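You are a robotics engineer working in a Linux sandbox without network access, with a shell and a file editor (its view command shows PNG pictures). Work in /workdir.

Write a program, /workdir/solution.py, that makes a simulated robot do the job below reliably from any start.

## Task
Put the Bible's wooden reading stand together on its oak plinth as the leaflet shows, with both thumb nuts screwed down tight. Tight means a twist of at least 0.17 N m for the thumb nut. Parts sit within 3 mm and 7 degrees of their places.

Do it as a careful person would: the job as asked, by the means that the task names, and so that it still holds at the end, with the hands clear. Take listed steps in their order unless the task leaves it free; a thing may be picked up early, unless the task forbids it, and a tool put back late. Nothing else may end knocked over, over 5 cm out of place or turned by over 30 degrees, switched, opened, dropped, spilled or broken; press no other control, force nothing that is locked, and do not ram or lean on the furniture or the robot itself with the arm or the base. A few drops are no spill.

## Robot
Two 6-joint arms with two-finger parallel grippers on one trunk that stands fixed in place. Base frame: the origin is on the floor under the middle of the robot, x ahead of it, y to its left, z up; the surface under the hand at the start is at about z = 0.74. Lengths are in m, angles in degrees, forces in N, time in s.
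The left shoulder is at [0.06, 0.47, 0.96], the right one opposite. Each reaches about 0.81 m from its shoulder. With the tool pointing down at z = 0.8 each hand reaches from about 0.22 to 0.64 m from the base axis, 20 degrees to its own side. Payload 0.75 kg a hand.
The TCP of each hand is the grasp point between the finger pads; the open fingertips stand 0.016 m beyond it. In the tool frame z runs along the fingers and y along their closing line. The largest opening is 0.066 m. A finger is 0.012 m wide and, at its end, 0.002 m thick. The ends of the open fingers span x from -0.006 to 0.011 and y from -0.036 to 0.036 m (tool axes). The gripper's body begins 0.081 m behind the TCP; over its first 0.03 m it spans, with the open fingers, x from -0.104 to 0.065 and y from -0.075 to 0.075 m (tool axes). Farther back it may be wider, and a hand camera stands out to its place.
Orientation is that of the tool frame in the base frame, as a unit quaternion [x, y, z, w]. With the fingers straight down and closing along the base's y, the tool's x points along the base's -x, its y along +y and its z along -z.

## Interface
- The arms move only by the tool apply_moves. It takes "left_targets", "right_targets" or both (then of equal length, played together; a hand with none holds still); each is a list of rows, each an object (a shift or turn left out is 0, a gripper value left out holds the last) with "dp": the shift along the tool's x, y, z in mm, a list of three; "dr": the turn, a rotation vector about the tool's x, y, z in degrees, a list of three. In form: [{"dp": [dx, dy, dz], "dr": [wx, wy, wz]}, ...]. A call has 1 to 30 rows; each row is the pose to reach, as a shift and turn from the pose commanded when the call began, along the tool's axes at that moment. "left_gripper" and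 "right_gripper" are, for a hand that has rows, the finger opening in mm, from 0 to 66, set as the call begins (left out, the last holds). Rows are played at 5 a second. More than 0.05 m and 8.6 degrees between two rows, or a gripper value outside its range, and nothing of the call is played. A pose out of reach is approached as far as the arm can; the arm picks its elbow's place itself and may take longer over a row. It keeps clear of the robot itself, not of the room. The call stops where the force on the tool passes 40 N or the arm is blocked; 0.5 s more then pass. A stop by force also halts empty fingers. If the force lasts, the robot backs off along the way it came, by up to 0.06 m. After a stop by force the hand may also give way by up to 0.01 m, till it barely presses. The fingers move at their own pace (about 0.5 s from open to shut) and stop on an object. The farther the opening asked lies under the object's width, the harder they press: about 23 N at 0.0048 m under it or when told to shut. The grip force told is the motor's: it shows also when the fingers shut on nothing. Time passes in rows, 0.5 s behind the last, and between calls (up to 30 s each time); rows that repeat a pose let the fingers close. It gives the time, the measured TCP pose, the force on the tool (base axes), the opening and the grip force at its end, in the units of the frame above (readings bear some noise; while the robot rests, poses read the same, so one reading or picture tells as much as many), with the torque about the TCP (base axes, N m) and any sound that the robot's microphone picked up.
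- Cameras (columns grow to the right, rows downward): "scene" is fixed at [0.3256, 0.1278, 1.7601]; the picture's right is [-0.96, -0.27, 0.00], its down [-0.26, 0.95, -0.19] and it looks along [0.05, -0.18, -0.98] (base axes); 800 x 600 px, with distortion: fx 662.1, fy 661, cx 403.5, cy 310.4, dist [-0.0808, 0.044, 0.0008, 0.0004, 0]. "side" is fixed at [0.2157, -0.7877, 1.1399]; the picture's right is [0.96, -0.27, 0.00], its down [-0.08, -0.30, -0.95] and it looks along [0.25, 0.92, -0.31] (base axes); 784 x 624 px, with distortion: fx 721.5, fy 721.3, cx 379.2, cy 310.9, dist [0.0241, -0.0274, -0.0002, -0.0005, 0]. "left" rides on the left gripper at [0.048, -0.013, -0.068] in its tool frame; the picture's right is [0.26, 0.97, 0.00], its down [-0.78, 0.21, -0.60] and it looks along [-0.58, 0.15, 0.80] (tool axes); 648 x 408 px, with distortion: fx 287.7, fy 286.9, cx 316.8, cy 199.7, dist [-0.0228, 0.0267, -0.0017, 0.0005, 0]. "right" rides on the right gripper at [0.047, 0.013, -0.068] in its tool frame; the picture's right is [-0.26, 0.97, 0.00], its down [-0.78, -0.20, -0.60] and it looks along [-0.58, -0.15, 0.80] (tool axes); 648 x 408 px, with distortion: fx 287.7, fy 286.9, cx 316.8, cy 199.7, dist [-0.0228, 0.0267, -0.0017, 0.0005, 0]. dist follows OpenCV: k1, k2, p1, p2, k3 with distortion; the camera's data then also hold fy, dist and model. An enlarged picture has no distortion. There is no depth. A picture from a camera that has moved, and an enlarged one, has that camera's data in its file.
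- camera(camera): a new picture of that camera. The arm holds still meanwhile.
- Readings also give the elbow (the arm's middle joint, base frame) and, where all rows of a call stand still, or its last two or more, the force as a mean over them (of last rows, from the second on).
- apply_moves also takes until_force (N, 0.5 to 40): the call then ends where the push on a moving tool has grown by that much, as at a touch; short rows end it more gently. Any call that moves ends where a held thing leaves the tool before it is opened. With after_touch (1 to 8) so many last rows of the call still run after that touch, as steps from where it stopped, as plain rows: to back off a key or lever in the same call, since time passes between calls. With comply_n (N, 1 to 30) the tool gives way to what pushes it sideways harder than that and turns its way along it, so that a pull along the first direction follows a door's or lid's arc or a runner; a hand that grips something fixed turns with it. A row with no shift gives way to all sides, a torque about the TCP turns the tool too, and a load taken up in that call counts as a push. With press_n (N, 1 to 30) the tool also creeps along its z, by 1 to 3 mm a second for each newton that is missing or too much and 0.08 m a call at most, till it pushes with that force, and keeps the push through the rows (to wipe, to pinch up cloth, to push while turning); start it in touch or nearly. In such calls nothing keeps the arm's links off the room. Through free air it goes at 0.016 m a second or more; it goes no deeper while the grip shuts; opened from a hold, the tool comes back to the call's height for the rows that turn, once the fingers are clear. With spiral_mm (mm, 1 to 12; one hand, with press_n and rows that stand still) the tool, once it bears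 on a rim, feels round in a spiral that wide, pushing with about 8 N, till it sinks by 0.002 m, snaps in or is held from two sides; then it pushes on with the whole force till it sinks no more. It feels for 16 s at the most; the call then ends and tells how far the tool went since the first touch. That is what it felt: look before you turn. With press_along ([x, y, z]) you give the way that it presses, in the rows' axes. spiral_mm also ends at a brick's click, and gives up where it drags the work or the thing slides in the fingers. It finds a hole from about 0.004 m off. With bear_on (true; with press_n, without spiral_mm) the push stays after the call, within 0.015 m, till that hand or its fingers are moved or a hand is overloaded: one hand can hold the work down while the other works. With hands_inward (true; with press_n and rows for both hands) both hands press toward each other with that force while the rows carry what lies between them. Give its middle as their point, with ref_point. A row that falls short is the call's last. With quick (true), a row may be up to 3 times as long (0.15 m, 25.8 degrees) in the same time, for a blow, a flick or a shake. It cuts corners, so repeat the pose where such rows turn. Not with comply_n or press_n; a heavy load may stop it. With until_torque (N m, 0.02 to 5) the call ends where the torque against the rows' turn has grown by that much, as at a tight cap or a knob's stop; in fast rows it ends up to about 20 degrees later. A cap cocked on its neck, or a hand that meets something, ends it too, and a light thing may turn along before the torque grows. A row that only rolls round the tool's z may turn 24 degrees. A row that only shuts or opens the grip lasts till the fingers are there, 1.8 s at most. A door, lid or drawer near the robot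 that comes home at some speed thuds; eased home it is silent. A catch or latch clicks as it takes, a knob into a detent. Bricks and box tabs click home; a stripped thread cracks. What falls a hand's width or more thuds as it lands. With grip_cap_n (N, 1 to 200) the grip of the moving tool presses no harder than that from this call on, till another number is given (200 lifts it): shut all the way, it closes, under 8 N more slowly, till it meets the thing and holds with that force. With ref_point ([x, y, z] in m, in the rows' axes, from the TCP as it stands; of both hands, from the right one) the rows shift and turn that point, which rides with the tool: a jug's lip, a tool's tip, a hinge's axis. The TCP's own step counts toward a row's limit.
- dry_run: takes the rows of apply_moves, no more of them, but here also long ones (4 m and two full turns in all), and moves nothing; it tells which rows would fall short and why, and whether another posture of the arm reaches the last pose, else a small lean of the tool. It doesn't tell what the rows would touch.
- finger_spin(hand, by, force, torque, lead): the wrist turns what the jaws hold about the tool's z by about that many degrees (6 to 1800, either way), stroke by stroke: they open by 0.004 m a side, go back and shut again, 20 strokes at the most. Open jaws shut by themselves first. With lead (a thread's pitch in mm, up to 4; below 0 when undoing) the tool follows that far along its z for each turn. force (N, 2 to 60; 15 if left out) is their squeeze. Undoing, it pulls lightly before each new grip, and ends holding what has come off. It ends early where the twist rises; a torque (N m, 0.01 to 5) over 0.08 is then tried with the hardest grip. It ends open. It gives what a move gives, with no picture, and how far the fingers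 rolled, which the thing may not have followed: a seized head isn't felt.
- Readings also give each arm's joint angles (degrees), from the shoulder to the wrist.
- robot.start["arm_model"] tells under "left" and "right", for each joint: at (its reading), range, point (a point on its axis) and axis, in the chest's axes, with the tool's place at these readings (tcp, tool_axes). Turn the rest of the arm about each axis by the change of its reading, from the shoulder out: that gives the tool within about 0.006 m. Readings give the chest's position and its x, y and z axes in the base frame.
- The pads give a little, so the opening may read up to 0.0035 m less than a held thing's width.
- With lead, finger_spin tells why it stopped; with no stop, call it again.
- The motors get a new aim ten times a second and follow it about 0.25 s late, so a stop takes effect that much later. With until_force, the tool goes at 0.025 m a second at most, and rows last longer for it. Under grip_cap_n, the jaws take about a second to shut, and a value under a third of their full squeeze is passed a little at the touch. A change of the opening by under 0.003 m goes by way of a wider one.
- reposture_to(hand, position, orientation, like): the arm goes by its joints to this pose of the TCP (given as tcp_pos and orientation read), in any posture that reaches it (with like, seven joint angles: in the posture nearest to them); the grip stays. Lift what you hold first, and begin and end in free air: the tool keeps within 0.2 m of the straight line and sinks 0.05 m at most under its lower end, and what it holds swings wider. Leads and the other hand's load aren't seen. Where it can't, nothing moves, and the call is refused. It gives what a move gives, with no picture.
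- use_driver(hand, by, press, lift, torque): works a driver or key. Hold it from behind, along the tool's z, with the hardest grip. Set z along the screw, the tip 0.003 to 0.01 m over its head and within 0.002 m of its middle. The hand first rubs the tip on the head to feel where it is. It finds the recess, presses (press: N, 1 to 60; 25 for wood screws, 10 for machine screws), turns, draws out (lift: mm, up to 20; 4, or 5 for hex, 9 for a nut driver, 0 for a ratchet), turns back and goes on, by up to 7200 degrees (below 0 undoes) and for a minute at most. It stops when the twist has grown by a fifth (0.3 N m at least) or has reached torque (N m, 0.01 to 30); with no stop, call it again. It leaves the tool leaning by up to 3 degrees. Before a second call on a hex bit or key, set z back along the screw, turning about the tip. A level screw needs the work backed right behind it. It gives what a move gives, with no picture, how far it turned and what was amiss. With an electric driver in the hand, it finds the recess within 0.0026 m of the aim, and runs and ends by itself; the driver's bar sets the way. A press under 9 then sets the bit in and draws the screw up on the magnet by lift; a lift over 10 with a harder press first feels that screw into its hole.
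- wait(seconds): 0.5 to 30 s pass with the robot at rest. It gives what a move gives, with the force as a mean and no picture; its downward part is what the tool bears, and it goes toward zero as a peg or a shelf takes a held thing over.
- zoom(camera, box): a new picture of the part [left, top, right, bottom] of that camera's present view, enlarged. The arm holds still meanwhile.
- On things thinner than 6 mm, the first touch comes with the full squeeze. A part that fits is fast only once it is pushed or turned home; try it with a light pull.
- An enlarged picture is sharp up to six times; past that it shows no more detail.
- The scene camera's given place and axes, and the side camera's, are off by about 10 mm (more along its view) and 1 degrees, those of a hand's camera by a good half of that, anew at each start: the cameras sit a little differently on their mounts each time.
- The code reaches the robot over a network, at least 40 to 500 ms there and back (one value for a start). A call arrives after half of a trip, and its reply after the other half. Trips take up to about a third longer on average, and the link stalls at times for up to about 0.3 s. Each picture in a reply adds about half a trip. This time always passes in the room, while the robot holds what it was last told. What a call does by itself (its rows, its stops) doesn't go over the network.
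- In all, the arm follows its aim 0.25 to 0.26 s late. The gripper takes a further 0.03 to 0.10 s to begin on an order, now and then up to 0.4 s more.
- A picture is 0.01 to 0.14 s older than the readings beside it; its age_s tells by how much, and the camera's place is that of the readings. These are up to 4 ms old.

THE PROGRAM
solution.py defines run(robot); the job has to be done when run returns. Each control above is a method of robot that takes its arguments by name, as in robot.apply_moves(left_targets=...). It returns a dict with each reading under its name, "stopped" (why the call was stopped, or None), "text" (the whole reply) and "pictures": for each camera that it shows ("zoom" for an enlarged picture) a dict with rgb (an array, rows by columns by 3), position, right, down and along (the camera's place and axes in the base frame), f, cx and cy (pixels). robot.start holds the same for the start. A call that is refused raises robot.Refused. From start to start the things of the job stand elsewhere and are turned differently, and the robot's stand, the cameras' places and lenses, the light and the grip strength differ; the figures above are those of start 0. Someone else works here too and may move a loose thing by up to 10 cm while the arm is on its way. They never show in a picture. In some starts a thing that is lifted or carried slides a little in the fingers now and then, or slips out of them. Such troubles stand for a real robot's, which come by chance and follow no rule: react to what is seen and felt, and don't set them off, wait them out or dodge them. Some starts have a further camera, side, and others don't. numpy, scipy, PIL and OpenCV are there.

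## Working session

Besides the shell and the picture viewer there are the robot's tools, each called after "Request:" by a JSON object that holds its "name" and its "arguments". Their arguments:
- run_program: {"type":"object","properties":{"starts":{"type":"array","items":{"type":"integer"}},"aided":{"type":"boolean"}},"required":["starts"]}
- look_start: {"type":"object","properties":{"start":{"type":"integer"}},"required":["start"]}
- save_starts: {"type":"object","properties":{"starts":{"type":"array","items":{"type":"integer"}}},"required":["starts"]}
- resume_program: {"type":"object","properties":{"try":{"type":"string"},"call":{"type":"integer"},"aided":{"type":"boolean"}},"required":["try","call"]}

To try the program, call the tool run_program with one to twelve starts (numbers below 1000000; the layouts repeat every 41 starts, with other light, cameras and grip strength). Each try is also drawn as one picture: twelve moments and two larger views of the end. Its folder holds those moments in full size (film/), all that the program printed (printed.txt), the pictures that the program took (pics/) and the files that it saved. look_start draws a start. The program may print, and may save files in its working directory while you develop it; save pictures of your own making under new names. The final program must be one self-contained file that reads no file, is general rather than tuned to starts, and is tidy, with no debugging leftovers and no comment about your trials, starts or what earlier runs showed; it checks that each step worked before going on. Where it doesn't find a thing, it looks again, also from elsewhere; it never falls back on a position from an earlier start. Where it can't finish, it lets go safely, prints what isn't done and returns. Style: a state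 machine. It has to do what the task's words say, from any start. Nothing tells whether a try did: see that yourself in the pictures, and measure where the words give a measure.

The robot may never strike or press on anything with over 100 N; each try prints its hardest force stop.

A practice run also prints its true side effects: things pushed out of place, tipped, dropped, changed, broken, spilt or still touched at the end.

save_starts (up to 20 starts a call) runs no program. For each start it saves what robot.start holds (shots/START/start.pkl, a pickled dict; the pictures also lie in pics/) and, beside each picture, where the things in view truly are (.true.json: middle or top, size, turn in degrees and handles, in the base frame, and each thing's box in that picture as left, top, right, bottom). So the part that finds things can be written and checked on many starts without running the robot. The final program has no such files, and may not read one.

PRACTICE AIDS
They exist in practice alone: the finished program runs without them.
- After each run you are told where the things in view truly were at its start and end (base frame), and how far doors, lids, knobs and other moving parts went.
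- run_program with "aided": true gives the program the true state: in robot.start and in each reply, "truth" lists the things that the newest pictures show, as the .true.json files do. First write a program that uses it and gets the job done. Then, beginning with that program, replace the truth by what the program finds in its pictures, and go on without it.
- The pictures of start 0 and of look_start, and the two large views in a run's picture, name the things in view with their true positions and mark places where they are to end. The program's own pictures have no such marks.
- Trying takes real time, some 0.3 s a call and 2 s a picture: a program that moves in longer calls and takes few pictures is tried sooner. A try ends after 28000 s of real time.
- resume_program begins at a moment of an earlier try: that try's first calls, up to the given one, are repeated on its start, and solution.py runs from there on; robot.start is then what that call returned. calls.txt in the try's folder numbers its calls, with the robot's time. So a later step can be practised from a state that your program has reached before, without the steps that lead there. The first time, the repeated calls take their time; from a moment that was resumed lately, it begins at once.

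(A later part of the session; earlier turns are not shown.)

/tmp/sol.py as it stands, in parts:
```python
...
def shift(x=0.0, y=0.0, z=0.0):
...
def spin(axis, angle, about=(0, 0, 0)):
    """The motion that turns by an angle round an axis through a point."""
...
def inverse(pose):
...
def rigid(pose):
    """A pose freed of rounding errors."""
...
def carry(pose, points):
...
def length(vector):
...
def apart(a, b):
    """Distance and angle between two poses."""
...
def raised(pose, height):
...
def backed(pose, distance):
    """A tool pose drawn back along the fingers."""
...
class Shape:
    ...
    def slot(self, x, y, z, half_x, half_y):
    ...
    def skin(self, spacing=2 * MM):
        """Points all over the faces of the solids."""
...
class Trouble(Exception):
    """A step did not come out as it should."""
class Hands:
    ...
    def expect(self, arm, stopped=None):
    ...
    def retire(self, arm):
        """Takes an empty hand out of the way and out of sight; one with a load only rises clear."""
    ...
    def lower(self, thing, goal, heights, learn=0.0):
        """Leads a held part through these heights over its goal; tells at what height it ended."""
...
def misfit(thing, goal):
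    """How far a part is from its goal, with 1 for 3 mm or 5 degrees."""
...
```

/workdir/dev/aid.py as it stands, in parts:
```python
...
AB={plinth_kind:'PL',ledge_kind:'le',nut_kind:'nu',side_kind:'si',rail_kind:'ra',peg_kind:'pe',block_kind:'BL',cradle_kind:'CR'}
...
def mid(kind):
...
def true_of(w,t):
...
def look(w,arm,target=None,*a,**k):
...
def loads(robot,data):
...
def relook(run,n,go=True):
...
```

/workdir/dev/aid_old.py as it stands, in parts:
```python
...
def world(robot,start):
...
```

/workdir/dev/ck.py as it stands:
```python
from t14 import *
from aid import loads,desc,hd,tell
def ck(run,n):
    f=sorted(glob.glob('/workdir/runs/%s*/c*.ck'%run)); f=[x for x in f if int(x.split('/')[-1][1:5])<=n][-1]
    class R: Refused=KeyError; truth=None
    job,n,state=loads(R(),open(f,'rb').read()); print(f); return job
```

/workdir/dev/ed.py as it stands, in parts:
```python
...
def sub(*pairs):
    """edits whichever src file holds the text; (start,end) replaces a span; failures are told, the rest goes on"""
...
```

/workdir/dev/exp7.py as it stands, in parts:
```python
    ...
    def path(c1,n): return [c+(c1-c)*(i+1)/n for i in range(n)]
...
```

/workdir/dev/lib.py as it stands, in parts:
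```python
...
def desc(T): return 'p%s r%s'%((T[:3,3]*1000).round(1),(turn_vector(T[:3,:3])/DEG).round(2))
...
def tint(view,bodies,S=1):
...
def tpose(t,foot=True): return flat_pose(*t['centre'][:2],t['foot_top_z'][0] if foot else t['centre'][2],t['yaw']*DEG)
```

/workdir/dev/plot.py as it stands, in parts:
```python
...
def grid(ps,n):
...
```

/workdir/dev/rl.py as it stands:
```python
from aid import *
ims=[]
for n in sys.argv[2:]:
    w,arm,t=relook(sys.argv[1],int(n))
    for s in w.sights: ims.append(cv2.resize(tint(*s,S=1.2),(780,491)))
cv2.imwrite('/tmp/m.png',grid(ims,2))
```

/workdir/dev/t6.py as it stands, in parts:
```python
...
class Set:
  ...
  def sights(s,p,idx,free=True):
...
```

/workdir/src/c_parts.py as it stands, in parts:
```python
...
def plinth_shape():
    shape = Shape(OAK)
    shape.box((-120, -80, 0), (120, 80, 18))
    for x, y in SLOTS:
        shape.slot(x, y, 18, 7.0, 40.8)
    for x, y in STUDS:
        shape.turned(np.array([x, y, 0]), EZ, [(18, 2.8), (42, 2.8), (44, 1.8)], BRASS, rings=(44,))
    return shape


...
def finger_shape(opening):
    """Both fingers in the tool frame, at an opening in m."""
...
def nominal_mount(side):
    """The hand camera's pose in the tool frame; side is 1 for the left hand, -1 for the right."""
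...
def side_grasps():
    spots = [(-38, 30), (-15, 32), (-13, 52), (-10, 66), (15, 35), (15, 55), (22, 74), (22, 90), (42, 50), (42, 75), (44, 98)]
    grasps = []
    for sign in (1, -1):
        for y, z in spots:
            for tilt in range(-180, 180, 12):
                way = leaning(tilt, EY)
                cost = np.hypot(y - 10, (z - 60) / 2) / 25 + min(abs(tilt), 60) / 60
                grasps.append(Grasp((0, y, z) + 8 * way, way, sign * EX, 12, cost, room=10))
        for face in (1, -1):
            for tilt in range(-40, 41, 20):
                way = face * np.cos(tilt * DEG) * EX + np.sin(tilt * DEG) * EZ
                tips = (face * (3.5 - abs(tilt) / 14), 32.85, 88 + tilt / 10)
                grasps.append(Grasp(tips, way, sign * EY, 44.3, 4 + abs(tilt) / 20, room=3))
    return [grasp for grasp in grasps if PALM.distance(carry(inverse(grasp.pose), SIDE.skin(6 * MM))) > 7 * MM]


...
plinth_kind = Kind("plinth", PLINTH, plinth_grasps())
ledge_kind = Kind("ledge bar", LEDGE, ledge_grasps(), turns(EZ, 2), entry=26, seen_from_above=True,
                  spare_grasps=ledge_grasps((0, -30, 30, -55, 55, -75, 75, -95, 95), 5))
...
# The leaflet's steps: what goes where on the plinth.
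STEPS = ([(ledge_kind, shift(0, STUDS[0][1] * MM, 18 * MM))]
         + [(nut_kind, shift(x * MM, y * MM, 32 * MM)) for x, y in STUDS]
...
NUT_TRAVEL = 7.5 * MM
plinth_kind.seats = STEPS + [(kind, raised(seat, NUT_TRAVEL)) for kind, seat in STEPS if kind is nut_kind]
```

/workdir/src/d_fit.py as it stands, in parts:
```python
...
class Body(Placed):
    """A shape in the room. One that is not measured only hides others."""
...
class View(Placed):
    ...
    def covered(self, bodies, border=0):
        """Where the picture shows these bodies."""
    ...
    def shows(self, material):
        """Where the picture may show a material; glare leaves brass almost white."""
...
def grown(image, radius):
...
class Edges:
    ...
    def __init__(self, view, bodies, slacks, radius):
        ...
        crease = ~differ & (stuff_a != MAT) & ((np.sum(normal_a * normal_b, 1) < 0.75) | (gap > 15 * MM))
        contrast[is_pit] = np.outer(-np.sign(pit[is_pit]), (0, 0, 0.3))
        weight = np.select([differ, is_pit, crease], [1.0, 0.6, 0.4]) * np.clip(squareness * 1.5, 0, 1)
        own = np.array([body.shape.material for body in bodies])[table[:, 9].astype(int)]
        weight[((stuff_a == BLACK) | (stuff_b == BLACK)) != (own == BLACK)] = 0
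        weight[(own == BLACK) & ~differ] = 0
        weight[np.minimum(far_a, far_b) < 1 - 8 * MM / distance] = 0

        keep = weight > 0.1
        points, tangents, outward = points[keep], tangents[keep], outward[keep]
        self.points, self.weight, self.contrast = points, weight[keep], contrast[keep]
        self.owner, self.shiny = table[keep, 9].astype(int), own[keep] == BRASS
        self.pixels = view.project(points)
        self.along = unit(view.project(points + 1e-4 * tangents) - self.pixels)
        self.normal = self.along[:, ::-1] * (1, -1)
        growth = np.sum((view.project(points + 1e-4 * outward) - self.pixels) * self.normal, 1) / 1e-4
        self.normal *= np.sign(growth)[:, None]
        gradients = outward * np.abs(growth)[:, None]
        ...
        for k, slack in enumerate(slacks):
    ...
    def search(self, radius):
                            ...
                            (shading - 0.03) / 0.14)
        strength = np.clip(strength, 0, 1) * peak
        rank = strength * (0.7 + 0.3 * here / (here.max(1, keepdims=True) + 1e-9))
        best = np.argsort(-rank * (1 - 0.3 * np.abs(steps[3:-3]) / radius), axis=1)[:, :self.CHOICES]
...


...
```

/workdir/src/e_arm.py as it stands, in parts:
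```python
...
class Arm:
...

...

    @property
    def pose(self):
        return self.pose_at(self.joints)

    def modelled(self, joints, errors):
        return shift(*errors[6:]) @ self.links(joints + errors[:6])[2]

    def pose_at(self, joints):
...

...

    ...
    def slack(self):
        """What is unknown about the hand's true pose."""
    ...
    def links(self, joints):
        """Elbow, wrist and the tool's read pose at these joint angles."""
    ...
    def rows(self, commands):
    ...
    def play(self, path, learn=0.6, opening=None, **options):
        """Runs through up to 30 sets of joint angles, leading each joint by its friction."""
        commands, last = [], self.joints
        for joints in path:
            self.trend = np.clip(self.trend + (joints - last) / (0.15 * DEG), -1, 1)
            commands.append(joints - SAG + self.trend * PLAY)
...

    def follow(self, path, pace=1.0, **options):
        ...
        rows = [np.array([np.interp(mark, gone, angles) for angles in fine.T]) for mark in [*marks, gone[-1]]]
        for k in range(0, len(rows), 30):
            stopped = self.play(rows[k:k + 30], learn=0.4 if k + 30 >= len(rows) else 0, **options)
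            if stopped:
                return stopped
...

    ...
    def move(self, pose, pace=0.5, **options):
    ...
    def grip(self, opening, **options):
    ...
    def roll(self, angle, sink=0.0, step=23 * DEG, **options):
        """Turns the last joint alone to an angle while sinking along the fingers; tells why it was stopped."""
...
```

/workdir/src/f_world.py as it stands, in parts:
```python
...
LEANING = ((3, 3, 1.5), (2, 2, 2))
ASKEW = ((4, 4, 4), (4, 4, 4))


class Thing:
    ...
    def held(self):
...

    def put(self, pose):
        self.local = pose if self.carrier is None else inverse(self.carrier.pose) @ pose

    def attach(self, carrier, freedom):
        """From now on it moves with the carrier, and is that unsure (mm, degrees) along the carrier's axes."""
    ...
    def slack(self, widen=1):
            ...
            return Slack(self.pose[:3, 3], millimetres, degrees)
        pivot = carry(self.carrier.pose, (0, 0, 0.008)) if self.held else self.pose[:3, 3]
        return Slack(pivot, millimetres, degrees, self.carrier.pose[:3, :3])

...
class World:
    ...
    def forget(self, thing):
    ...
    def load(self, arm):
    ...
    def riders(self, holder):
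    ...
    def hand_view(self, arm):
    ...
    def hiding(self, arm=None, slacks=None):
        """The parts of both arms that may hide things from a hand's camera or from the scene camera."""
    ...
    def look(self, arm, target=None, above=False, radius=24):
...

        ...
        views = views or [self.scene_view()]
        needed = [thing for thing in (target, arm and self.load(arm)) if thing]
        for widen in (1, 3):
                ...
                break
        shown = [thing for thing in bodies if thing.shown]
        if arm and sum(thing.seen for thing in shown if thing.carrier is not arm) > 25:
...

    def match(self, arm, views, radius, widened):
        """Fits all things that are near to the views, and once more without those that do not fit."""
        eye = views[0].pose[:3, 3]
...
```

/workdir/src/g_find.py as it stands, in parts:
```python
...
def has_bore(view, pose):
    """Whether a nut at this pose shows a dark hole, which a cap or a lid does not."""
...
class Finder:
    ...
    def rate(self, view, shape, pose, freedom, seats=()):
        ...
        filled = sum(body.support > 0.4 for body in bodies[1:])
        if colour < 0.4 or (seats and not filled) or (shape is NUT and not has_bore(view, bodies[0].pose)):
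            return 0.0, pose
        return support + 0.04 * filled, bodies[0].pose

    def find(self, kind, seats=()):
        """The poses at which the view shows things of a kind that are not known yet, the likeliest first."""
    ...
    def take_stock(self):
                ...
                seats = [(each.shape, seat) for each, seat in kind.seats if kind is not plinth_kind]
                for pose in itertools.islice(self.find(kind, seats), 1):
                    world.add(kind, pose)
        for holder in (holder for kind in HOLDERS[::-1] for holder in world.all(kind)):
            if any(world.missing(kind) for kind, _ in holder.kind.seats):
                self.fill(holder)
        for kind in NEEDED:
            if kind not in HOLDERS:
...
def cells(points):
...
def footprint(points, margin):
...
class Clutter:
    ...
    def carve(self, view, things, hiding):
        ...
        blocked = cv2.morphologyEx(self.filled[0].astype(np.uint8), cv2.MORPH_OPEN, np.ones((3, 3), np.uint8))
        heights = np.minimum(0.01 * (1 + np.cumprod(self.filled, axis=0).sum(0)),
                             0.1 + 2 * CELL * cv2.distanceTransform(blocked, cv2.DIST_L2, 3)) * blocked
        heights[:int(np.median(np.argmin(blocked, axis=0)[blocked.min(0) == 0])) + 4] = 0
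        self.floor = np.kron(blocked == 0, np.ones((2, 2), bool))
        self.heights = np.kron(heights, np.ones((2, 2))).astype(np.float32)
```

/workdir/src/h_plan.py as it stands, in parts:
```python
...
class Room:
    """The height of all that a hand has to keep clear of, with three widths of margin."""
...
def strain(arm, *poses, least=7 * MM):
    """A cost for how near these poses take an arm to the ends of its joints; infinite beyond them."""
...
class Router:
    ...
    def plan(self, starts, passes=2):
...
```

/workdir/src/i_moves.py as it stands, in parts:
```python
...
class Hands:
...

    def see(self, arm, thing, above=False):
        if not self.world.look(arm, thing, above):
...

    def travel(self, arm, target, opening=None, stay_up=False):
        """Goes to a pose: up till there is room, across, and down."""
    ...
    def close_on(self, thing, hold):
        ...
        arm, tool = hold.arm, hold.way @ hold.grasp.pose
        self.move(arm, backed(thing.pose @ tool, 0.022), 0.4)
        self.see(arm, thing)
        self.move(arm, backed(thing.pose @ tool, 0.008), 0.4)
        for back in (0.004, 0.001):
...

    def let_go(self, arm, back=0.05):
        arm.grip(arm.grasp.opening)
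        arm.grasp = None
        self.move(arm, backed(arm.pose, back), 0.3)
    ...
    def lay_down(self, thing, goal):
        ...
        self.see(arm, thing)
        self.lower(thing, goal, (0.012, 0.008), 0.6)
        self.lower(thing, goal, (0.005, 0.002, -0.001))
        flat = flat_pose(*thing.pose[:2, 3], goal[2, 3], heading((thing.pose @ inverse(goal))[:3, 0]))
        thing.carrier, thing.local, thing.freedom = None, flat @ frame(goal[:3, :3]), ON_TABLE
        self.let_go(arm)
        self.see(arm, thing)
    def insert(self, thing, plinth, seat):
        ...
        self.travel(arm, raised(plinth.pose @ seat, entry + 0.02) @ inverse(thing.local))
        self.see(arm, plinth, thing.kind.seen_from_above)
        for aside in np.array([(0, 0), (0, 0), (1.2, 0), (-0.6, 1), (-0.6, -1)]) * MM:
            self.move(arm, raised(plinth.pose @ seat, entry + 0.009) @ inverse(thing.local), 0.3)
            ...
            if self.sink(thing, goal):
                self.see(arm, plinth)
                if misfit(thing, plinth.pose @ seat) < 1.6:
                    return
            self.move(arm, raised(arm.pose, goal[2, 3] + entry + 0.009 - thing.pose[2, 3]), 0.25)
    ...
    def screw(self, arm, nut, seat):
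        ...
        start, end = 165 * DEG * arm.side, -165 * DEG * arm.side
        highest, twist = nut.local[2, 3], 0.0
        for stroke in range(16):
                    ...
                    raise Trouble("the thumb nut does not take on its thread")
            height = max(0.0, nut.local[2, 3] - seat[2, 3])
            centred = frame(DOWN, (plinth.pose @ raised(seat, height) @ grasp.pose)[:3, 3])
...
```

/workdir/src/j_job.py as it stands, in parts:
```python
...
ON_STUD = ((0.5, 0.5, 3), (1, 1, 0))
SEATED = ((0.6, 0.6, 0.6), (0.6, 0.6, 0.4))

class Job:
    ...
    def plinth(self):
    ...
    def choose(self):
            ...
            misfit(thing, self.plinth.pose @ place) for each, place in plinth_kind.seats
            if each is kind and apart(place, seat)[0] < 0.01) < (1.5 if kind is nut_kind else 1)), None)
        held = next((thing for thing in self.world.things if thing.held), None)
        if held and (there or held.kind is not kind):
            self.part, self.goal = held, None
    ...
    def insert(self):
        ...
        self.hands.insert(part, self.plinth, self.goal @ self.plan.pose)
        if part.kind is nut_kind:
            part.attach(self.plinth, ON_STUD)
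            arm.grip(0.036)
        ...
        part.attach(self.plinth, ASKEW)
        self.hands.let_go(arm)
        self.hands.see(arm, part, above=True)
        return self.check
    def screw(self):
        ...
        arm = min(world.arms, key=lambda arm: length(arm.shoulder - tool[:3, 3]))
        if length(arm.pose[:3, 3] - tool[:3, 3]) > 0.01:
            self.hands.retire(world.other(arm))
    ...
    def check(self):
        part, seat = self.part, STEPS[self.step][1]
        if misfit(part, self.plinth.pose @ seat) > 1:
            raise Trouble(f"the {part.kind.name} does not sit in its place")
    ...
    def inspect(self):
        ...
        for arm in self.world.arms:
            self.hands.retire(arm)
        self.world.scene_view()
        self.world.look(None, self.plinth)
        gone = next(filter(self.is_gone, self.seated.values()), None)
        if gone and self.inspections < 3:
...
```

View /tmp/m.png

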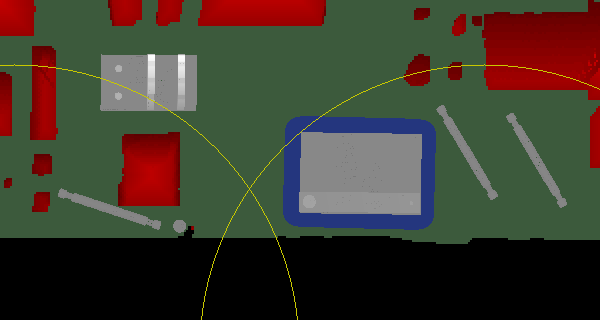

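```bash
cd /workdir/dev; cat > /tmp/a.py <<'E'
from ck import *
job=ck('032_start35',272); w=job.world
n=w.all(nut_kind)[1]
print([(t.kind.name,desc(t.pose)) for t in w.things])
room=Room(w,without=[n])
for arm in w.arms:
  for way in nut_kind.alike:
    tool=n.pose@way@nut_kind.grasps[0].pose
    print(arm.name,round(strain(arm,tool),1),[ (round(room.gap(carry(backed(tool,b),finger_shape(.032).skin(6*MM)),FINE)*1000),round(room.gap(carry(backed(tool,b),PALM.skin(12*MM)),NEAR)*1000)) for b in (0,.02)])
E
./py /tmp/a.py; cp /workdir/runs/032_start35/L0286.jpg /tmp/x.jpg 2>/dev/null; ls /workdir/runs/032_start35/pics | head -3
```

```text
/workdir/runs/032_start35/c0272_recover.ck
[('plinth', 'p[ 411.9 -222.6  740. ] r[ -0.    -0.   -90.82]'), ('parts block', 'p[593.2 201.6 740. ] r[ -0.   -0.  -90.5]'), ('notched side', 'p[595.1 137.  746.2] r[  1.49  -0.72 -90.39]'), ('notched side', 'p[595.7 197.4 746.1] r[  1.43  -0.46 -90.16]'), ('page peg', 'p[622.1 261.3 746. ] r[  0.13  -0.54 -90.52]'), ('page peg', 'p[566.7 262.  746.1] r[ -0.3   -0.21 -90.52]'), ('ledge bar', 'p[ 354.2 -220.8  757. ] r[ -0.59  -0.82 -90.72]'), ('thumb nut', 'p[ 355.4 -119.8  772.6] r[ -1.41   0.   -60.72]'), ('thumb nut', 'p[306.8 139.6 740. ] r[0. 0. 0.]'), ('round rail', 'p[ 438.6 -574.4  748. ] r[ 0.    0.   30.88]'), ('round rail', 'p[340.8 279.9 748. ] r[ 0.    0.   71.63]'), ('round rail', 'p[ 454.1 -435.3  748. ] r[ 0.    0.   31.02]')]
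left 0.0 [(-86, -33), (-66, -13)]
left 0.0 [(-76, -55), (-56, -35)]
left 0.0 [(-22, -41), (-2, -21)]
left 0.0 [(-54, -39), (-34, -19)]
left inf [(-61, -36), (-41, -16)]
left 0.3 [(-86, -32), (-66, -12)]
left 0.0 [(-86, -36), (-66, -16)]
left 0.0 [(-61, -32), (-41, -12)]
left 0.0 [(-39, -28), (-19, -8)]
left 0.0 [(-53, -39), (-33, -19)]
left 0.0 [(-56, -36), (-36, -16)]
left 0.0 [(-86, -32), (-66, -12)]
right inf [(-86, -33), (-66, -13)]
right inf [(-76, -55), (-56, -35)]
right inf [(-22, -41), (-2, -21)]
right inf [(-54, -39), (-34, -19)]
right inf [(-61, -36), (-41, -16)]
right inf [(-86, -32), (-66, -12)]
right inf [(-86, -36), (-66, -16)]
right inf [(-61, -32), (-41, -12)]
right inf [(-39, -28), (-19, -8)]
right inf [(-53, -39), (-33, -19)]
right inf [(-56, -36), (-36, -16)]
right inf [(-86, -32), (-66, -12)]
000_left.json
000_left.png
000_right.json
```

```bash
cd /workdir/dev; cat > /tmp/a.py <<'E'
from aid import *
for r in ('032_start0','032_start2'):
    f=sorted(glob.glob('/workdir/runs/%s/K*.pk'%r))[-1]
    tr=pickle.load(open(f,'rb'))[2]
    P=[t for t in tr if t['name']=='oak plinth'][0]; T=tpose(P)
    for t in tr:
        if t['name'] in('oak plinth','ledge bar','thumb nut','notched side','round rail','page peg'): print(t['name'],(carry(inverse(T),t['centre'])*1000).round(1),t['foot_top_z'],t.get('size'))
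print([t for t in tr if t['name']=='thumb nut'][0]); print([t['name'] for t in tr])
E
./py /tmp/a.py; cat rep.py; cat ed.py
```

```text
oak plinth [ 0.  0. 22.] [0.74, 0.784] [0.24, 0.16, 0.044]
notched side [85.3 21.  77. ] [0.747, 0.887] [0.012, 0.11, 0.14]
page peg [-43.  -57.5  50. ] [0.761, 0.819] [0.013, 0.013, 0.058]
notched side [-84.8  21.1  77. ] [0.747, 0.887] [0.012, 0.11, 0.14]
page peg [ 42.  -57.6  50. ] [0.761, 0.819] [0.013, 0.013, 0.058]
round rail [ -0.1  60.  123. ] [0.855, 0.871] [0.212, 0.016, 0.016]
round rail [ 0.1 26.  89. ] [0.818, 0.84] [0.212, 0.016, 0.016]
round rail [-0.7 -8.  55. ] [0.784, 0.806] [0.212, 0.016, 0.016]
ledge bar [ -0. -57.  26.] [0.759, 0.773] [0.24, 0.038, 0.014]
thumb nut [-102.1  -57.6   40. ] [0.773, 0.788] [0.025, 0.025, 0.015]
thumb nut [102.1 -57.5  40. ] [0.773, 0.788] [0.025, 0.025, 0.015]
oak plinth [ 0.  0. 22.] [0.74, 0.784] [0.24, 0.16, 0.044]
notched side [85.4 21.5 77. ] [0.747, 0.887] [0.012, 0.11, 0.14]
page peg [-42.1 -57.9  50. ] [0.761, 0.819] [0.013, 0.013, 0.058]
notched side [-85.   19.7  77. ] [0.747, 0.887] [0.012, 0.11, 0.14]
page peg [ 43.1 -56.5  50. ] [0.761, 0.819] [0.013, 0.013, 0.058]
round rail [-0.2 25.1 89. ] [0.818, 0.84] [0.212, 0.016, 0.016]
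round rail [ 0.8 -9.  55. ] [0.787, 0.803] [0.212, 0.016, 0.016]
round rail [ -1.2  59.1 123. ] [0.855, 0.871] [0.212, 0.016, 0.016]
ledge bar [ -0.  -57.2  26. ] [0.759, 0.773] [0.24, 0.038, 0.014]
thumb nut [-101.2  -59.    40. ] [0.773, 0.788] [0.025, 0.025, 0.015]
thumb nut [103.4 -57.2  40. ] [0.773, 0.788] [0.025, 0.025, 0.015]
{'name': 'thumb nut', 'centre': [0.364, -0.105, 0.78], 'size': [0.025, 0.025, 0.015], 'yaw': -81.0, 'tilt': 0, 'foot_top_z': [0.773, 0.788]}
['oak plinth', 'notched side', 'page peg', 'notched side', 'page peg', 'round rail', 'round rail', 'round rail', 'ledge bar', 'thumb nut', 'thumb nut', 'lampstand', 'bread table', 'basin foot', 'bronze altar', 'wash basin']
from aid import *
class Replay:
    """scene pictures of a run; zooms are resampled from the run's own zooms"""
    Refused=KeyError
    def __init__(s,run,k=0):
        s.dir=glob.glob('/workdir/runs/%s*'%run)[0]; S=int(s.dir.split('start')[-1])
        s.start=pickle.load(open(f'/workdir/shots/{S%41 if S%41<40 else 0}/start.pkl','rb')); s.n=0; s.truth=None
        fs=sorted(glob.glob(s.dir+'/pics/*.png')); sc=[f for f in fs if 'scene' in f][1+k]
        s.scene=loadpng(sc); s.zs=[]
        for f in fs[fs.index(sc)+1:]:
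            if 'zoom' not in f: break
            s.zs.append(loadpng(f))
    def camera(s,camera): return {'pictures':{'scene':s.scene}}
    def zoom(s,camera,box):
        v=View(s.scene); c=np.array([(box[0]+box[2])/2,(box[1]+box[3])/2]); f=v.focal[0]*800/(box[2]-box[0])
        K=np.array([[v.focal[0],0,v.centre[0]],[0,v.focal[1],v.centre[1]],[0,0,1]])
        n=cv2.undistortPoints(c.reshape(1,1,2),K,v.distortion).ravel()
        p=dict(s.scene,f=f,fy=f,cx=400-n[0]*f,cy=300-n[1]*f,dist=np.zeros(5),rgb=np.zeros((600,800,3),np.uint8))
        t,sh=rays(View(p),1); t=t.reshape(*sh,3); out=p['rgb']
        for z in [s.scene]+sorted(s.zs,key=lambda z:-abs(np.log(z['f']/f))):
            zv=View(z); px=zv.project(t).astype(np.float32); m=zv.inside(px,1)
            out[m]=cv2.remap(np.ascontiguousarray(z['rgb']),px[...,0],px[...,1],cv2.INTER_LINEAR)[m]
        return {'pictures':{'zoom':p}}
if __name__=='__main__':
    r=Replay(sys.argv[1]); w=World(r); ims=[]
    for a in w.arms: a.joints=a.joints_for(a.rest)
    _fit=fit; last=[None]
    def spy(sights,*b): last[0]=sights[0]; return _fit(sights,*b)
    fit.__globals__['fit']=spy
    _rate=Finder.rate
    def rate(s,view,shape,pose,*a):
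        m,p=_rate(s,view,shape,pose,*a); b=last[0][1]
        print(AB[KINDS[SHAPES.index(shape)]],'%.2f'%m,desc(p),['%d:%.2f'%(x.seen,x.support) for x in b if x.measured],'col %.2f'%view.colour_match(b[0],b[1:]))
        if AB[KINDS[SHAPES.index(shape)]] in sys.argv[2:]: ims.append(overlay(*last[0],S=1))
        return m,p
    Finder.rate=rate
    Finder(w,w.scene_view()).take_stock()
    print([AB[t.kind] for t in w.things])
    if ims: cv2.imwrite('/tmp/m.png',grid(ims[:6],2))
import glob
def sub(*pairs):
    """edits whichever src file holds the text; (start,end) replaces a span; failures are told, the rest goes on"""
    if len(pairs)%2: pairs=pairs[1:]
    for a,b in zip(pairs[::2],pairs[1::2]):
        key=a[0] if isinstance(a,tuple) else a
        F={f:open(f).read() for f in glob.glob('/workdir/src/[a-z]_*.py')}
        n=sum(s.count(key) for s in F.values())
        if n!=1: print('EDIT FAILED',n,repr(key[:90])); continue
        f,s=next((f,s) for f,s in F.items() if key in s)
        if isinstance(a,tuple):
            i=s.index(key); j=s.find(a[1],i+1) if a[1] else len(s)
            if j<0: print('EDIT FAILED no end',repr(a[1])); continue
            s=s[:i]+b+s[j:]
        else: s=s.replace(a,b)
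        open(f,'w').write(s)
```

```bash
cd /workdir/dev; cat > batch.py <<'E'
from aid import *
import aid,collections
S=collections.defaultdict(list); step=int(sys.argv[1])
for run in sys.argv[2:]:
  for f in sorted(glob.glob('/workdir/runs/%s/K*.pk'%run))[::step]:
    n=int(f[-7:-3]); w,arm,target=relook(run,n,False)
    if arm is None: continue
    a,k=loads(w.robot,pickle.load(open(f,'rb'))[0])[3:]
    aid.LOG[0]=open('/dev/null','w'); w.look(arm,target,*a,**k)
    P=w.all(plinth_kind); ref=true_of(w,P[0])[1] if P and P[0].shown and P[0].seen>60 else None
    for t in w.things:
        if t.seen>12 and t.kind in NEEDED:
            d=true_of(w,t)[1]
            S[AB[t.kind]+('H' if t.held else '')].append((t.support,t.shown,np.nan if ref is None or d is None or not t.shown else length((d-ref)[:2])))
for k in sorted(S):
    a=np.array(S[k],float); e=a[:,2][~np.isnan(a[:,2])]
    print(k,len(a),'sup %.2f shown %.2f'%(a[:,0].mean(),a[:,1].mean()),'err',np.percentile(e,[50,90]).round(1) if len(e) else '')
E
(time ./py batch.py 4 032_start37 032_start0 032_start35) > /tmp/before.txt 2>&1; cat /tmp/before.txt
```

```text
PL 67 sup 0.84 shown 1.00 err [0. 0.]
le 55 sup 0.70 shown 0.89 err [1.  2.7]
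leH 5 sup 0.60 shown 0.60 err [0.6 0.7]
nu 50 sup 0.83 shown 0.96 err [1.2 3.4]
nuH 9 sup 0.84 shown 1.00 err [0.9 1.8]
pe 25 sup 0.87 shown 1.00 err [3.  4.6]
peH 6 sup 0.77 shown 1.00 err [1.7 2.7]
ra 92 sup 0.68 shown 0.85 err [1.5 7.2]
raH 11 sup 0.77 shown 1.00 err [2.2 3.1]
si 46 sup 0.77 shown 1.00 err [1.1 3.1]
siH 11 sup 0.69 shown 0.82 err [1.6 3.2]

real	0m33.950s
user	0m52.288s
sys	0m0.232s
```

```bash
cd /workdir/dev; cat > /tmp/e.py <<'E'
from ed import sub
sub(
# geometry
'shape.box((-120, -80, 0), (120, 80, 18))','shape.box((-120, -80, 0), (120, 80, 19))',
'shape.slot(x, y, 18, 7.0, 40.8)','shape.slot(x, y, 19, 7.0, 40.8)',
'[(18, 2.8), (42, 2.8), (44, 1.8)]','[(19, 2.8), (42, 2.8), (44, 1.8)]',
'entry=26,','entry=25,',
('STEPS = ([(ledge_kind','plinth_kind.seats'),'''STEPS = ([(ledge_kind, shift(0, STUDS[0][1] * MM, 19 * MM))]
         + [(nut_kind, shift(x * MM, y * MM, 33 * MM)) for x, y in STUDS]
         + [(side_kind, shift(x * MM, y * MM, 7 * MM)) for x, y in SLOTS]
         + [(rail_kind, shift(0, (SLOTS[0][1] + y) * MM, (z + 12.5) * MM)) for y, z in NOTCHES]
         + [(peg_kind, shift(x * MM, STUDS[0][1] * MM, 21 * MM)) for x in PEG_HOLES])
NUT_TRAVEL = 6.5 * MM
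''',
'''    return [grasp for grasp in grasps if PALM.distance(carry(inverse(grasp.pose), SIDE.skin(6 * MM))) > 7 * MM]
''','''    kept, lens = [], nominal_mount(1)[:3, 3] * (1, 0, 1)
    for grasp in grasps:
        points = carry(inverse(grasp.pose), SIDE.skin(6 * MM))
        view = np.linalg.norm(points - lens, axis=1).min()
        grasp.cost += max(0, 45 * MM - view) / (20 * MM)
        if PALM.distance(points) > 7 * MM and view > 25 * MM:
            kept.append(grasp)
    return kept
''',
# glare on wooden tops
'''        keep = weight > 0.1
''','''        tops = [np.isin(stuff, (OAK, WALNUT)) & (normal[:, 2] > 0.95)
                for stuff, normal in ((stuff_a, normal_a), (stuff_b, normal_b))]
        glossy = (tops[0] | tops[1]) & (eye[2] - points[:, 2] < 0.75 * distance)

        keep = weight > 0.1
''',
'self.owner, self.shiny = table[keep, 9].astype(int), own[keep] == BRASS','self.owner, self.shiny, self.glossy = table[keep, 9].astype(int), own[keep] == BRASS, glossy[keep]',
'''        strength = np.clip(strength, 0, 1) * peak
''','''        washed_out = 0.7 * self.glossy[:, None] * np.clip((np.abs(sharp) - 0.03) / 0.14, 0, 1)
        strength = np.clip(strength, washed_out, 1) * peak
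''',
# arm
'''        """Runs through up to 30 sets of joint angles, leading each joint by its friction."""
        commands, last = [], self.joints
        for joints in path:
''','''        """Runs through a few sets of joint angles, leading each joint by its friction."""
        commands, last = [], self.joints
        distance, angle = apart(self.links(self.command + SAG)[2], self.links(path[0])[2])
        lead_in = np.linspace(last, path[0], 2 + int(max(distance / 0.042, angle / (7.5 * DEG))))[1:-1]
        for joints in [*lead_in, *path]:
''',
'''        for k in range(0, len(rows), 30):
            stopped = self.play(rows[k:k + 30], learn=0.4 if k + 30 >= len(rows) else 0, **options)
''','''        for k in range(0, len(rows), 28):
            stopped = self.play(rows[k:k + 28], learn=0.4 if k + 28 >= len(rows) else 0, **options)
''',
# world
'''    def put(self, pose):
''','''    @property
    def gainsaid(self):
        """Whether the last look had its place in sight and did not bear it out."""
        return self.seen > 6 and not self.shown

    def put(self, pose):
''',
('        needed = [thing for thing in (target, arm and','        shown = [thing'),'''        load = arm and self.load(arm)
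        needed = {thing: 1 for thing in (target, load) if thing}
        slacks, bodies = self.match(arm, views, radius, needed)
        if load and load.gainsaid:
            self.find_in_hand(arm, views[0])
        if any(thing.gainsaid for thing in needed):
            needed = {thing: 3 if thing.gainsaid and thing is not load else 1 for thing in needed}
            slacks, bodies = self.match(arm, views, radius * max(needed.values()) ** 0.7, needed)
''',
'''    def match(self, arm, views, radius, widened):
''','''    def find_in_hand(self, arm, view):
        """Finds where a held part is between the fingers, even if it has slid or turned a good way."""
        load, view = self.load(arm), copy.copy(view)
        view.slacks = []
        others = [Body(thing.shape, thing.pose, measured=False) for thing in self.things if thing is not load]
        others += self.hiding(arm)

        def rated(pose, bonus=0.0):
            body = Body(load.shape, pose, [load.slack(1.3)])
            fit([(view, [body] + others)], 24)
            return bonus + body.seen * body.support / (body.seen + 4), body.pose

        marks = [rated(load.pose, 0.12)]
        if marks[0][0] < 0.72:
            material = load.shape.material
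            credit = np.select([view.covered([body for body in others if body.shape.material in (material, BLACK)]),
                                view.shows(material), view.materials < WHITE], [0, 1, -1], 0)
            pads, steps = carry(arm.pose, PADS), np.linspace(-24, 24, 9) * MM
            poses = [shift(*arm.pose[:3, :3] @ (x, 0, z)) @ spin(arm.pose[:3, 1], degrees * DEG, pads) @ load.pose
                     for x in steps for z in steps for degrees in range(-30, 31, 10)]
            poses = [pose for pose in poses if load.shape.distance(carry(inverse(pose), pads[None])) < 4 * MM]
            poses.sort(key=lambda pose: -credit[view.covered([Body(load.shape, pose)])].sum())
            marks += map(rated, poses[:5])
        mark, pose = max(marks, key=lambda each: each[0])
        if mark > 0.5:
            load.put(rigid(pose))

    def match(self, arm, views, radius, widened):
''',
'''ASKEW = ((4, 4, 4), (4, 4, 4))
''','''PADS = np.array([3.5, 0, 8]) * MM  # where the fingers bear on a part, in the tool frame
''',
'carry(self.carrier.pose, (0, 0, 0.008)) if self.held','carry(self.carrier.pose, PADS) if self.held',
# finder
'''        if colour < 0.4 or (seats and not filled) or (shape is NUT and not has_bore(view, bodies[0].pose)):
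            return 0.0, pose
        return support + 0.04 * filled, bodies[0].pose
''','''        if colour < 0.4 or (shape is NUT and not has_bore(view, bodies[0].pose)):
            return 0.0, pose
        return support + (-0.12 if seats and not filled else 0.04 * filled), bodies[0].pose
''',
'''                for pose in itertools.islice(self.find(kind, seats), 1):
                    world.add(kind, pose)
''','''                for pose in itertools.islice(self.find(kind, seats), 1):
                    floor = footprint(world.add(kind, pose).points(), CELL)
                    for thing in world.things:
                        if thing.carrier is None and thing.kind not in HOLDERS and floor[cells(thing.points())].any():
                            world.forget(thing)
''',
('        heights = np.minimum(0.01 * (1 + np.cumprod',''),'''        self.floor = np.kron(blocked == 0, np.ones((2, 2), bool))
        blocked[:int(np.median(np.argmin(blocked, axis=0)[blocked.min(0) == 0])) + 4] = 0
        inner = 2 * CELL * cv2.distanceTransform(blocked, cv2.DIST_L2, 3)
        carved = 0.01 * (1 + np.cumprod(self.filled, axis=0).sum(0))
        heights = blocked * np.minimum(carved, np.minimum(0.1 + inner, 10 * grown(inner, 6)))
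        self.heights = np.kron(heights, np.ones((2, 2))).astype(np.float32)
''',
# moves
('    def see(self, arm, thing, above=False):','    def travel'),'''    def see(self, arm, thing, above=False, again=False):
        """Looks at a thing. One that has been seen just before may now be out of sight, but not gainsaid."""
        self.world.look(arm, thing, above)
        shown = any(each.shown for each in [thing] + self.world.riders(thing))
        if not (shown or thing.carrier is arm or (again and not thing.gainsaid)):
            raise Trouble(f"the {arm.name} camera does not show the {thing.kind.name} where it should be")

''',
'''        self.move(arm, backed(thing.pose @ tool, 0.022), 0.4)
        self.see(arm, thing)
''','''        self.move(arm, backed(thing.pose @ tool, 0.022), 0.4)
        self.see(arm, thing, again=True)
''',
'''    def let_go(self, arm, back=0.05):
        arm.grip(arm.grasp.opening)
''','''    def ease(self, arm):
        """Takes the push off whatever the hand bears on."""
        arm.play([arm.joints] * 2, 0)

    def let_go(self, arm, back=0.05):
        self.ease(arm)
        arm.grip(arm.grasp.opening)
''',
'''        self.lower(thing, goal, (0.012, 0.008), 0.6)
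        self.lower(thing, goal, (0.005, 0.002, -0.001))
''','''        self.lower(thing, goal, (0.012, 0.008), 0.6)
        for height in np.arange(4, -12, -3) * MM:
            if self.lower(thing, goal, [height]) > height + 3 * MM:
                break
''',
'''            self.see(arm, plinth, thing.kind.seen_from_above)
            goal =''','''            self.see(arm, plinth, thing.kind.seen_from_above, again=True)
            goal =''',
'''                self.see(arm, plinth)
                if misfit(thing, plinth.pose @ seat) < 1.6:
''','''                self.world.find_in_hand(arm, self.world.hand_view(arm))
                if misfit(thing, shift(*(thing.pose - goal)[:2, 3]) @ goal) < 1.6:
''',
('        highest, twist = nut.local[2, 3], 0.0','            height = max'),'''        nut.local, twist = raised(seat, max(0.0, nut.local[2, 3] - seat[2, 3])), 0.0
        for stroke in range(12):
            self.expect(arm, arm.roll(start))
            if stroke % 2 == 0:
                self.see(arm, nut)
''',
# job
'''SEATED = ((0.6''','''LET_GO = ((1.3, 1.3, 1.3), (1.5, 1.5, 1.5))
SEATED = ((0.6''',
'if held and (there or held.kind is not kind):','if held and (there or held.kind is not kind or self.troubles == 3):',
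('        if part.kind is nut_kind:\n            part.attach(self.plinth, ON_STUD)','        self.hands.let_go(arm)\n        self.hands.see(arm, part'),'''        part.attach(self.plinth, ON_STUD if part.kind is nut_kind else LET_GO)
        part.local = self.goal @ self.plan.pose
        if part.kind is nut_kind:
            self.hands.ease(arm)
            arm.grip(0.036)
            arm.grasp = None
            return self.screw
''',
'if length(arm.pose[:3, 3] - tool[:3, 3]) > 0.01:','if length(arm.pose[:3, 3] - tool[:3, 3]) > 0.01 or arm.pose[2, 2] > -np.cos(5 * DEG):',
'if misfit(part, self.plinth.pose @ seat) > 1:','if misfit(part, self.plinth.pose @ seat) > 1.3:',
'< (1.5 if kind is nut_kind else 1)), None)','< 1.3), None)',
'''            self.hands.retire(arm)
        if self.part and not self.part.held''','''            self.hands.retire(arm)
            if world.load(arm):
                world.find_in_hand(arm, world.hand_view(arm))
        if self.part and not self.part.held''',
)
E
./py /tmp/e.py; ./py batch.py 4 032_start37 032_start0 032_start35; ./py rl.py 032_start35 448 460 493 507; ./py rl.py 032_start37 123 136 | cut -c1-200;  ./py rep.py 032_start35 | tail -22 | cut -c1-170
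```

```text
PL 67 sup 0.83 shown 1.00 err [0. 0.]
le 54 sup 0.75 shown 0.96 err [1.1 2.7]
leH 5 sup 0.71 shown 1.00 err [0.8 0.8]
nu 50 sup 0.83 shown 0.96 err [1.3 3.5]
nuH 9 sup 0.84 shown 1.00 err [0.8 2.4]
pe 25 sup 0.87 shown 1.00 err [3.2 4.8]
peH 6 sup 0.77 shown 1.00 err [2.3 3.5]
ra 92 sup 0.68 shown 0.85 err [1.4 7.4]
raH 11 sup 0.77 shown 1.00 err [2.  3.2]
si 46 sup 0.78 shown 1.00 err [1.2 3.5]
siH 11 sup 0.70 shown 0.91 err [2.  3.6]
  L448 r NO 1.6s PL110:0.62/1.0(-1 5 0) si39:0.10/0.5(1 11 22) le8:0.69/0.5(-3 5 -0) HOLD p[ 0.  18.1 81.6] r[127.17 127.17  -0.24]
  L460 r ok 1.8s PL173:0.80/1.0(-1 3 0) si48:0.57/0.9(-4 5 -1) le107:0.71/0.5(-2 3 -1) nu63:0.87/0.8(-1 3 0) ra141:0.80/0.7(-1 3 0) nu8:0.94/1.0(-1 3 1) HOLD p[  0.6  12.6 104. ] r[-126.44 -127.34   -0.51]
  L493 r ok 1.0s PL27:0.51/1.0(-1 3 0) si28:0.11/0.9(4 5 -7) le19:0.66/0.8(-3 2 1) HOLD p[ 0.3 17.  86.2] r[123.4  122.63 -10.17]
  L507 r ok 2.9s PL184:0.80/1.0(-1 3 0) si30:0.13/0.9(4 5 -6) le209:0.61/0.8(-2 3 1) nu55:0.92/0.8(-2 3 0) ra129:0.85/0.7(-1 3 0) nu25:0.10/0.2(-1 4 0) HOLD p[ 0.3 17.  86.2] r[123.4  122.63 -10.17]
  L123 r ok 0.3s PL32:0.64/0.9(2 -13 0) le143:0.61/0.4(1 -12 0) HOLD p[-0.2  0.8 19.5] r[   0.42 -178.66    4.05]
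  L136 r ok 0.1s PL34:0.60/0.9(3 -11 0) le145:0.61/0.5(1 -12 0) HOLD p[ 0.   0.7 18.4] r[   0.1  -178.09    3.65]
le 0.00 p[514.5 -39.4 759. ] r[ -0.    -0.   -90.25] ['300:0.16'] col 0.00
nu 0.00 p[515.   62.6 773. ] r[ -0.    -0.   -90.25] ['59:0.14'] col 0.09
nu 0.00 p[ 514.1 -141.4  773. ] r[ -0.    -0.   -90.25] ['59:0.16'] col 0.14
ra 0.00 p[563.5 -39.6 794.8] r[ -0.    -0.   -90.25] ['241:0.05'] col 0.02
ra 0.00 p[597.5 -39.8 828.8] r[ -0.    -0.   -90.25] ['242:0.05'] col 0.02
ra 0.00 p[631.5 -39.9 862.8] r[ -0.    -0.   -90.25] ['241:0.00'] col 0.00
nu 0.00 p[515.   62.6 779.5] r[ -0.    -0.   -90.25] ['59:0.15'] col 0.08
nu 0.00 p[ 514.1 -141.4  779.5] r[ -0.    -0.   -90.25] ['59:0.15'] col 0.14
le 0.64 p[433.3 -39.7 740. ] r[ 0.    0.   91.98] ['303:0.65'] col 0.84
nu 0.72 p[372.7 115.  740. ] r[0. 0. 0.] ['57:0.77'] col 0.94
nu 0.65 p[373.1 115.2 755. ] r[180.   0.   0.] ['60:0.69'] col 0.98
nu 0.25 p[366.4 108.9 752. ] r[44.38 98.53 98.53] ['77:0.26'] col 0.91
nu 0.00 p[380.6 124.9 752. ] r[ -37.89 -104.09  104.09] ['70:0.34'] col 0.66
nu 0.73 p[306.8 139.8 740. ] r[0. 0. 0.] ['57:0.78'] col 0.95
nu 0.68 p[307.2 140.1 755. ] r[180.   0.   0.] ['58:0.72'] col 0.97
nu 0.26 p[296.4 136.6 752. ] r[59.03 83.26 83.26] ['77:0.28'] col 0.91
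nu 0.30 p[318.7 143.2 752. ] r[-63.11 -78.12  78.12] ['69:0.32'] col 0.77
ra 0.92 p[372.4 -73.5 748. ] r[ 0.    0.   81.91] ['242:0.94'] col 0.62
ra 0.91 p[343.  289.2 748. ] r[ 0.    0.   72.31] ['254:0.92'] col 0.71
ra 0.91 p[463.  -71.8 748. ] r[ 0.    0.   90.02] ['201:0.93'] col 0.55
ra 0.84 p[463.  -71.8 762. ] r[ 0.   -0.   90.04] ['242:0.85'] col 0.42
['PL', 'BL', 'CR', 'si', 'si', 'pe', 'pe', 'le', 'nu', 'nu', 'ra', 'ra', 'ra']
```

```bash
cd /workdir/dev; cat > /tmp/a.py <<'E'
from aid import *
import aid
ims=[]
for n in (448,507):
    w,arm,t=relook('032_start35',n,False); v=w.hand_view(arm); load=w.load(arm)
    _fit=fit
    def spy(sights,*b):
        B=sights[0][1][0]; p0=B.pose; _fit(sights,*b)
        print(n,desc(inverse(p0)@arm.pose),'->',desc(inverse(B.pose)@arm.pose),'%d %.2f'%(B.seen,B.support),(carry(B.pose,mid(side_kind))-true_of(w,load)[0]['centre'])*1000)
        ims.append(cv2.resize(tint(*sights[0],S=1),(520,328)))
    fit.__globals__['fit']=spy
    w.find_in_hand(arm,v); fit.__globals__['fit']=_fit
cv2.imwrite('/tmp/m.png',grid(ims,3))
E
./py /tmp/a.py
```

```text
448 p[-0.  18.1 81.6] r[127.17 127.17  -0.24] -> p[ 0.  17.8 82.7] r[126.76 126.07  -1.63] 39 0.10 [ 1.164 10.842 19.042]
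448 p[ -0.   12.2 105.7] r[127.17 127.17  -0.24] -> p[  0.5  12.7 104.2] r[-125.93 -127.22    0.09] 49 0.53 [-0.863  6.879 -1.777]
448 p[-0.  12.1 99.7] r[127.17 127.17  -0.24] -> p[  0.1  11.6 102.7] r[-126.55 -127.48   -0.37] 48 0.51 [-1.529  5.855 -0.323]
448 p[-0.  14.7 92.7] r[-122.17 -122.17  -10.45] -> p[-0.4 15.8 94.2] r[-121.9  -122.14  -11.01] 44 0.21 [ 2.112 13.067 11.239]
448 p[-0.  22.8 95.3] r[-116.53 -116.53  -20.32] -> p[ 0.3 21.7 98.9] r[-117.72 -116.35  -16.83] 47 0.26 [ 6.533 21.609 11.32 ]
448 p[-0.  12.1 93.7] r[127.17 127.17  -0.24] -> p[-0.1 10.9 98.9] r[125.47 125.56  -4.35] 43 0.27 [-3.174  3.51   2.735]
507 p[ 0.3 17.  86.2] r[123.4  122.63 -10.17] -> p[ 0.  14.7 87.9] r[123.6 122.  -10.2] 38 0.13 [ 6.185  4.327 -8.146]
507 p[ 0.3 44.2 70.2] r[-116.   -114.93  -21.06] -> p[ 0.4 44.4 70.3] r[-116.22 -115.08  -20.25] 7 0.27 [-18.149   3.334  31.287]
507 p[ 0.2 42.5 66. ] r[-121.61 -120.61  -11.26] -> p[ 0.2 41.2 66.1] r[-122.34 -121.61  -10.06] 13 0.25 [-17.095   3.315  26.557]
507 p[ 0.2 40.1 62.2] r[-126.81 -125.89   -0.64] -> p[-0.2 42.1 62.1] r[-126.03 -125.74   -0.2 ] 12 0.35 [-19.304   3.179  24.995]
507 p[ 0.1 37.1 58.8] r[123.4  122.63 -10.17] -> p[-0.3 39.  58.6] r[123.75 123.96 -10.07] 17 0.17 [-18.182   3.348  21.737]
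507 p[ 0.1 33.5 56. ] r[117.71 117.09 -20.14] -> p[-0.4 34.8 56.2] r[117.68 118.72 -20.66] 23 0.16 [-15.935   3.643  17.686]
```

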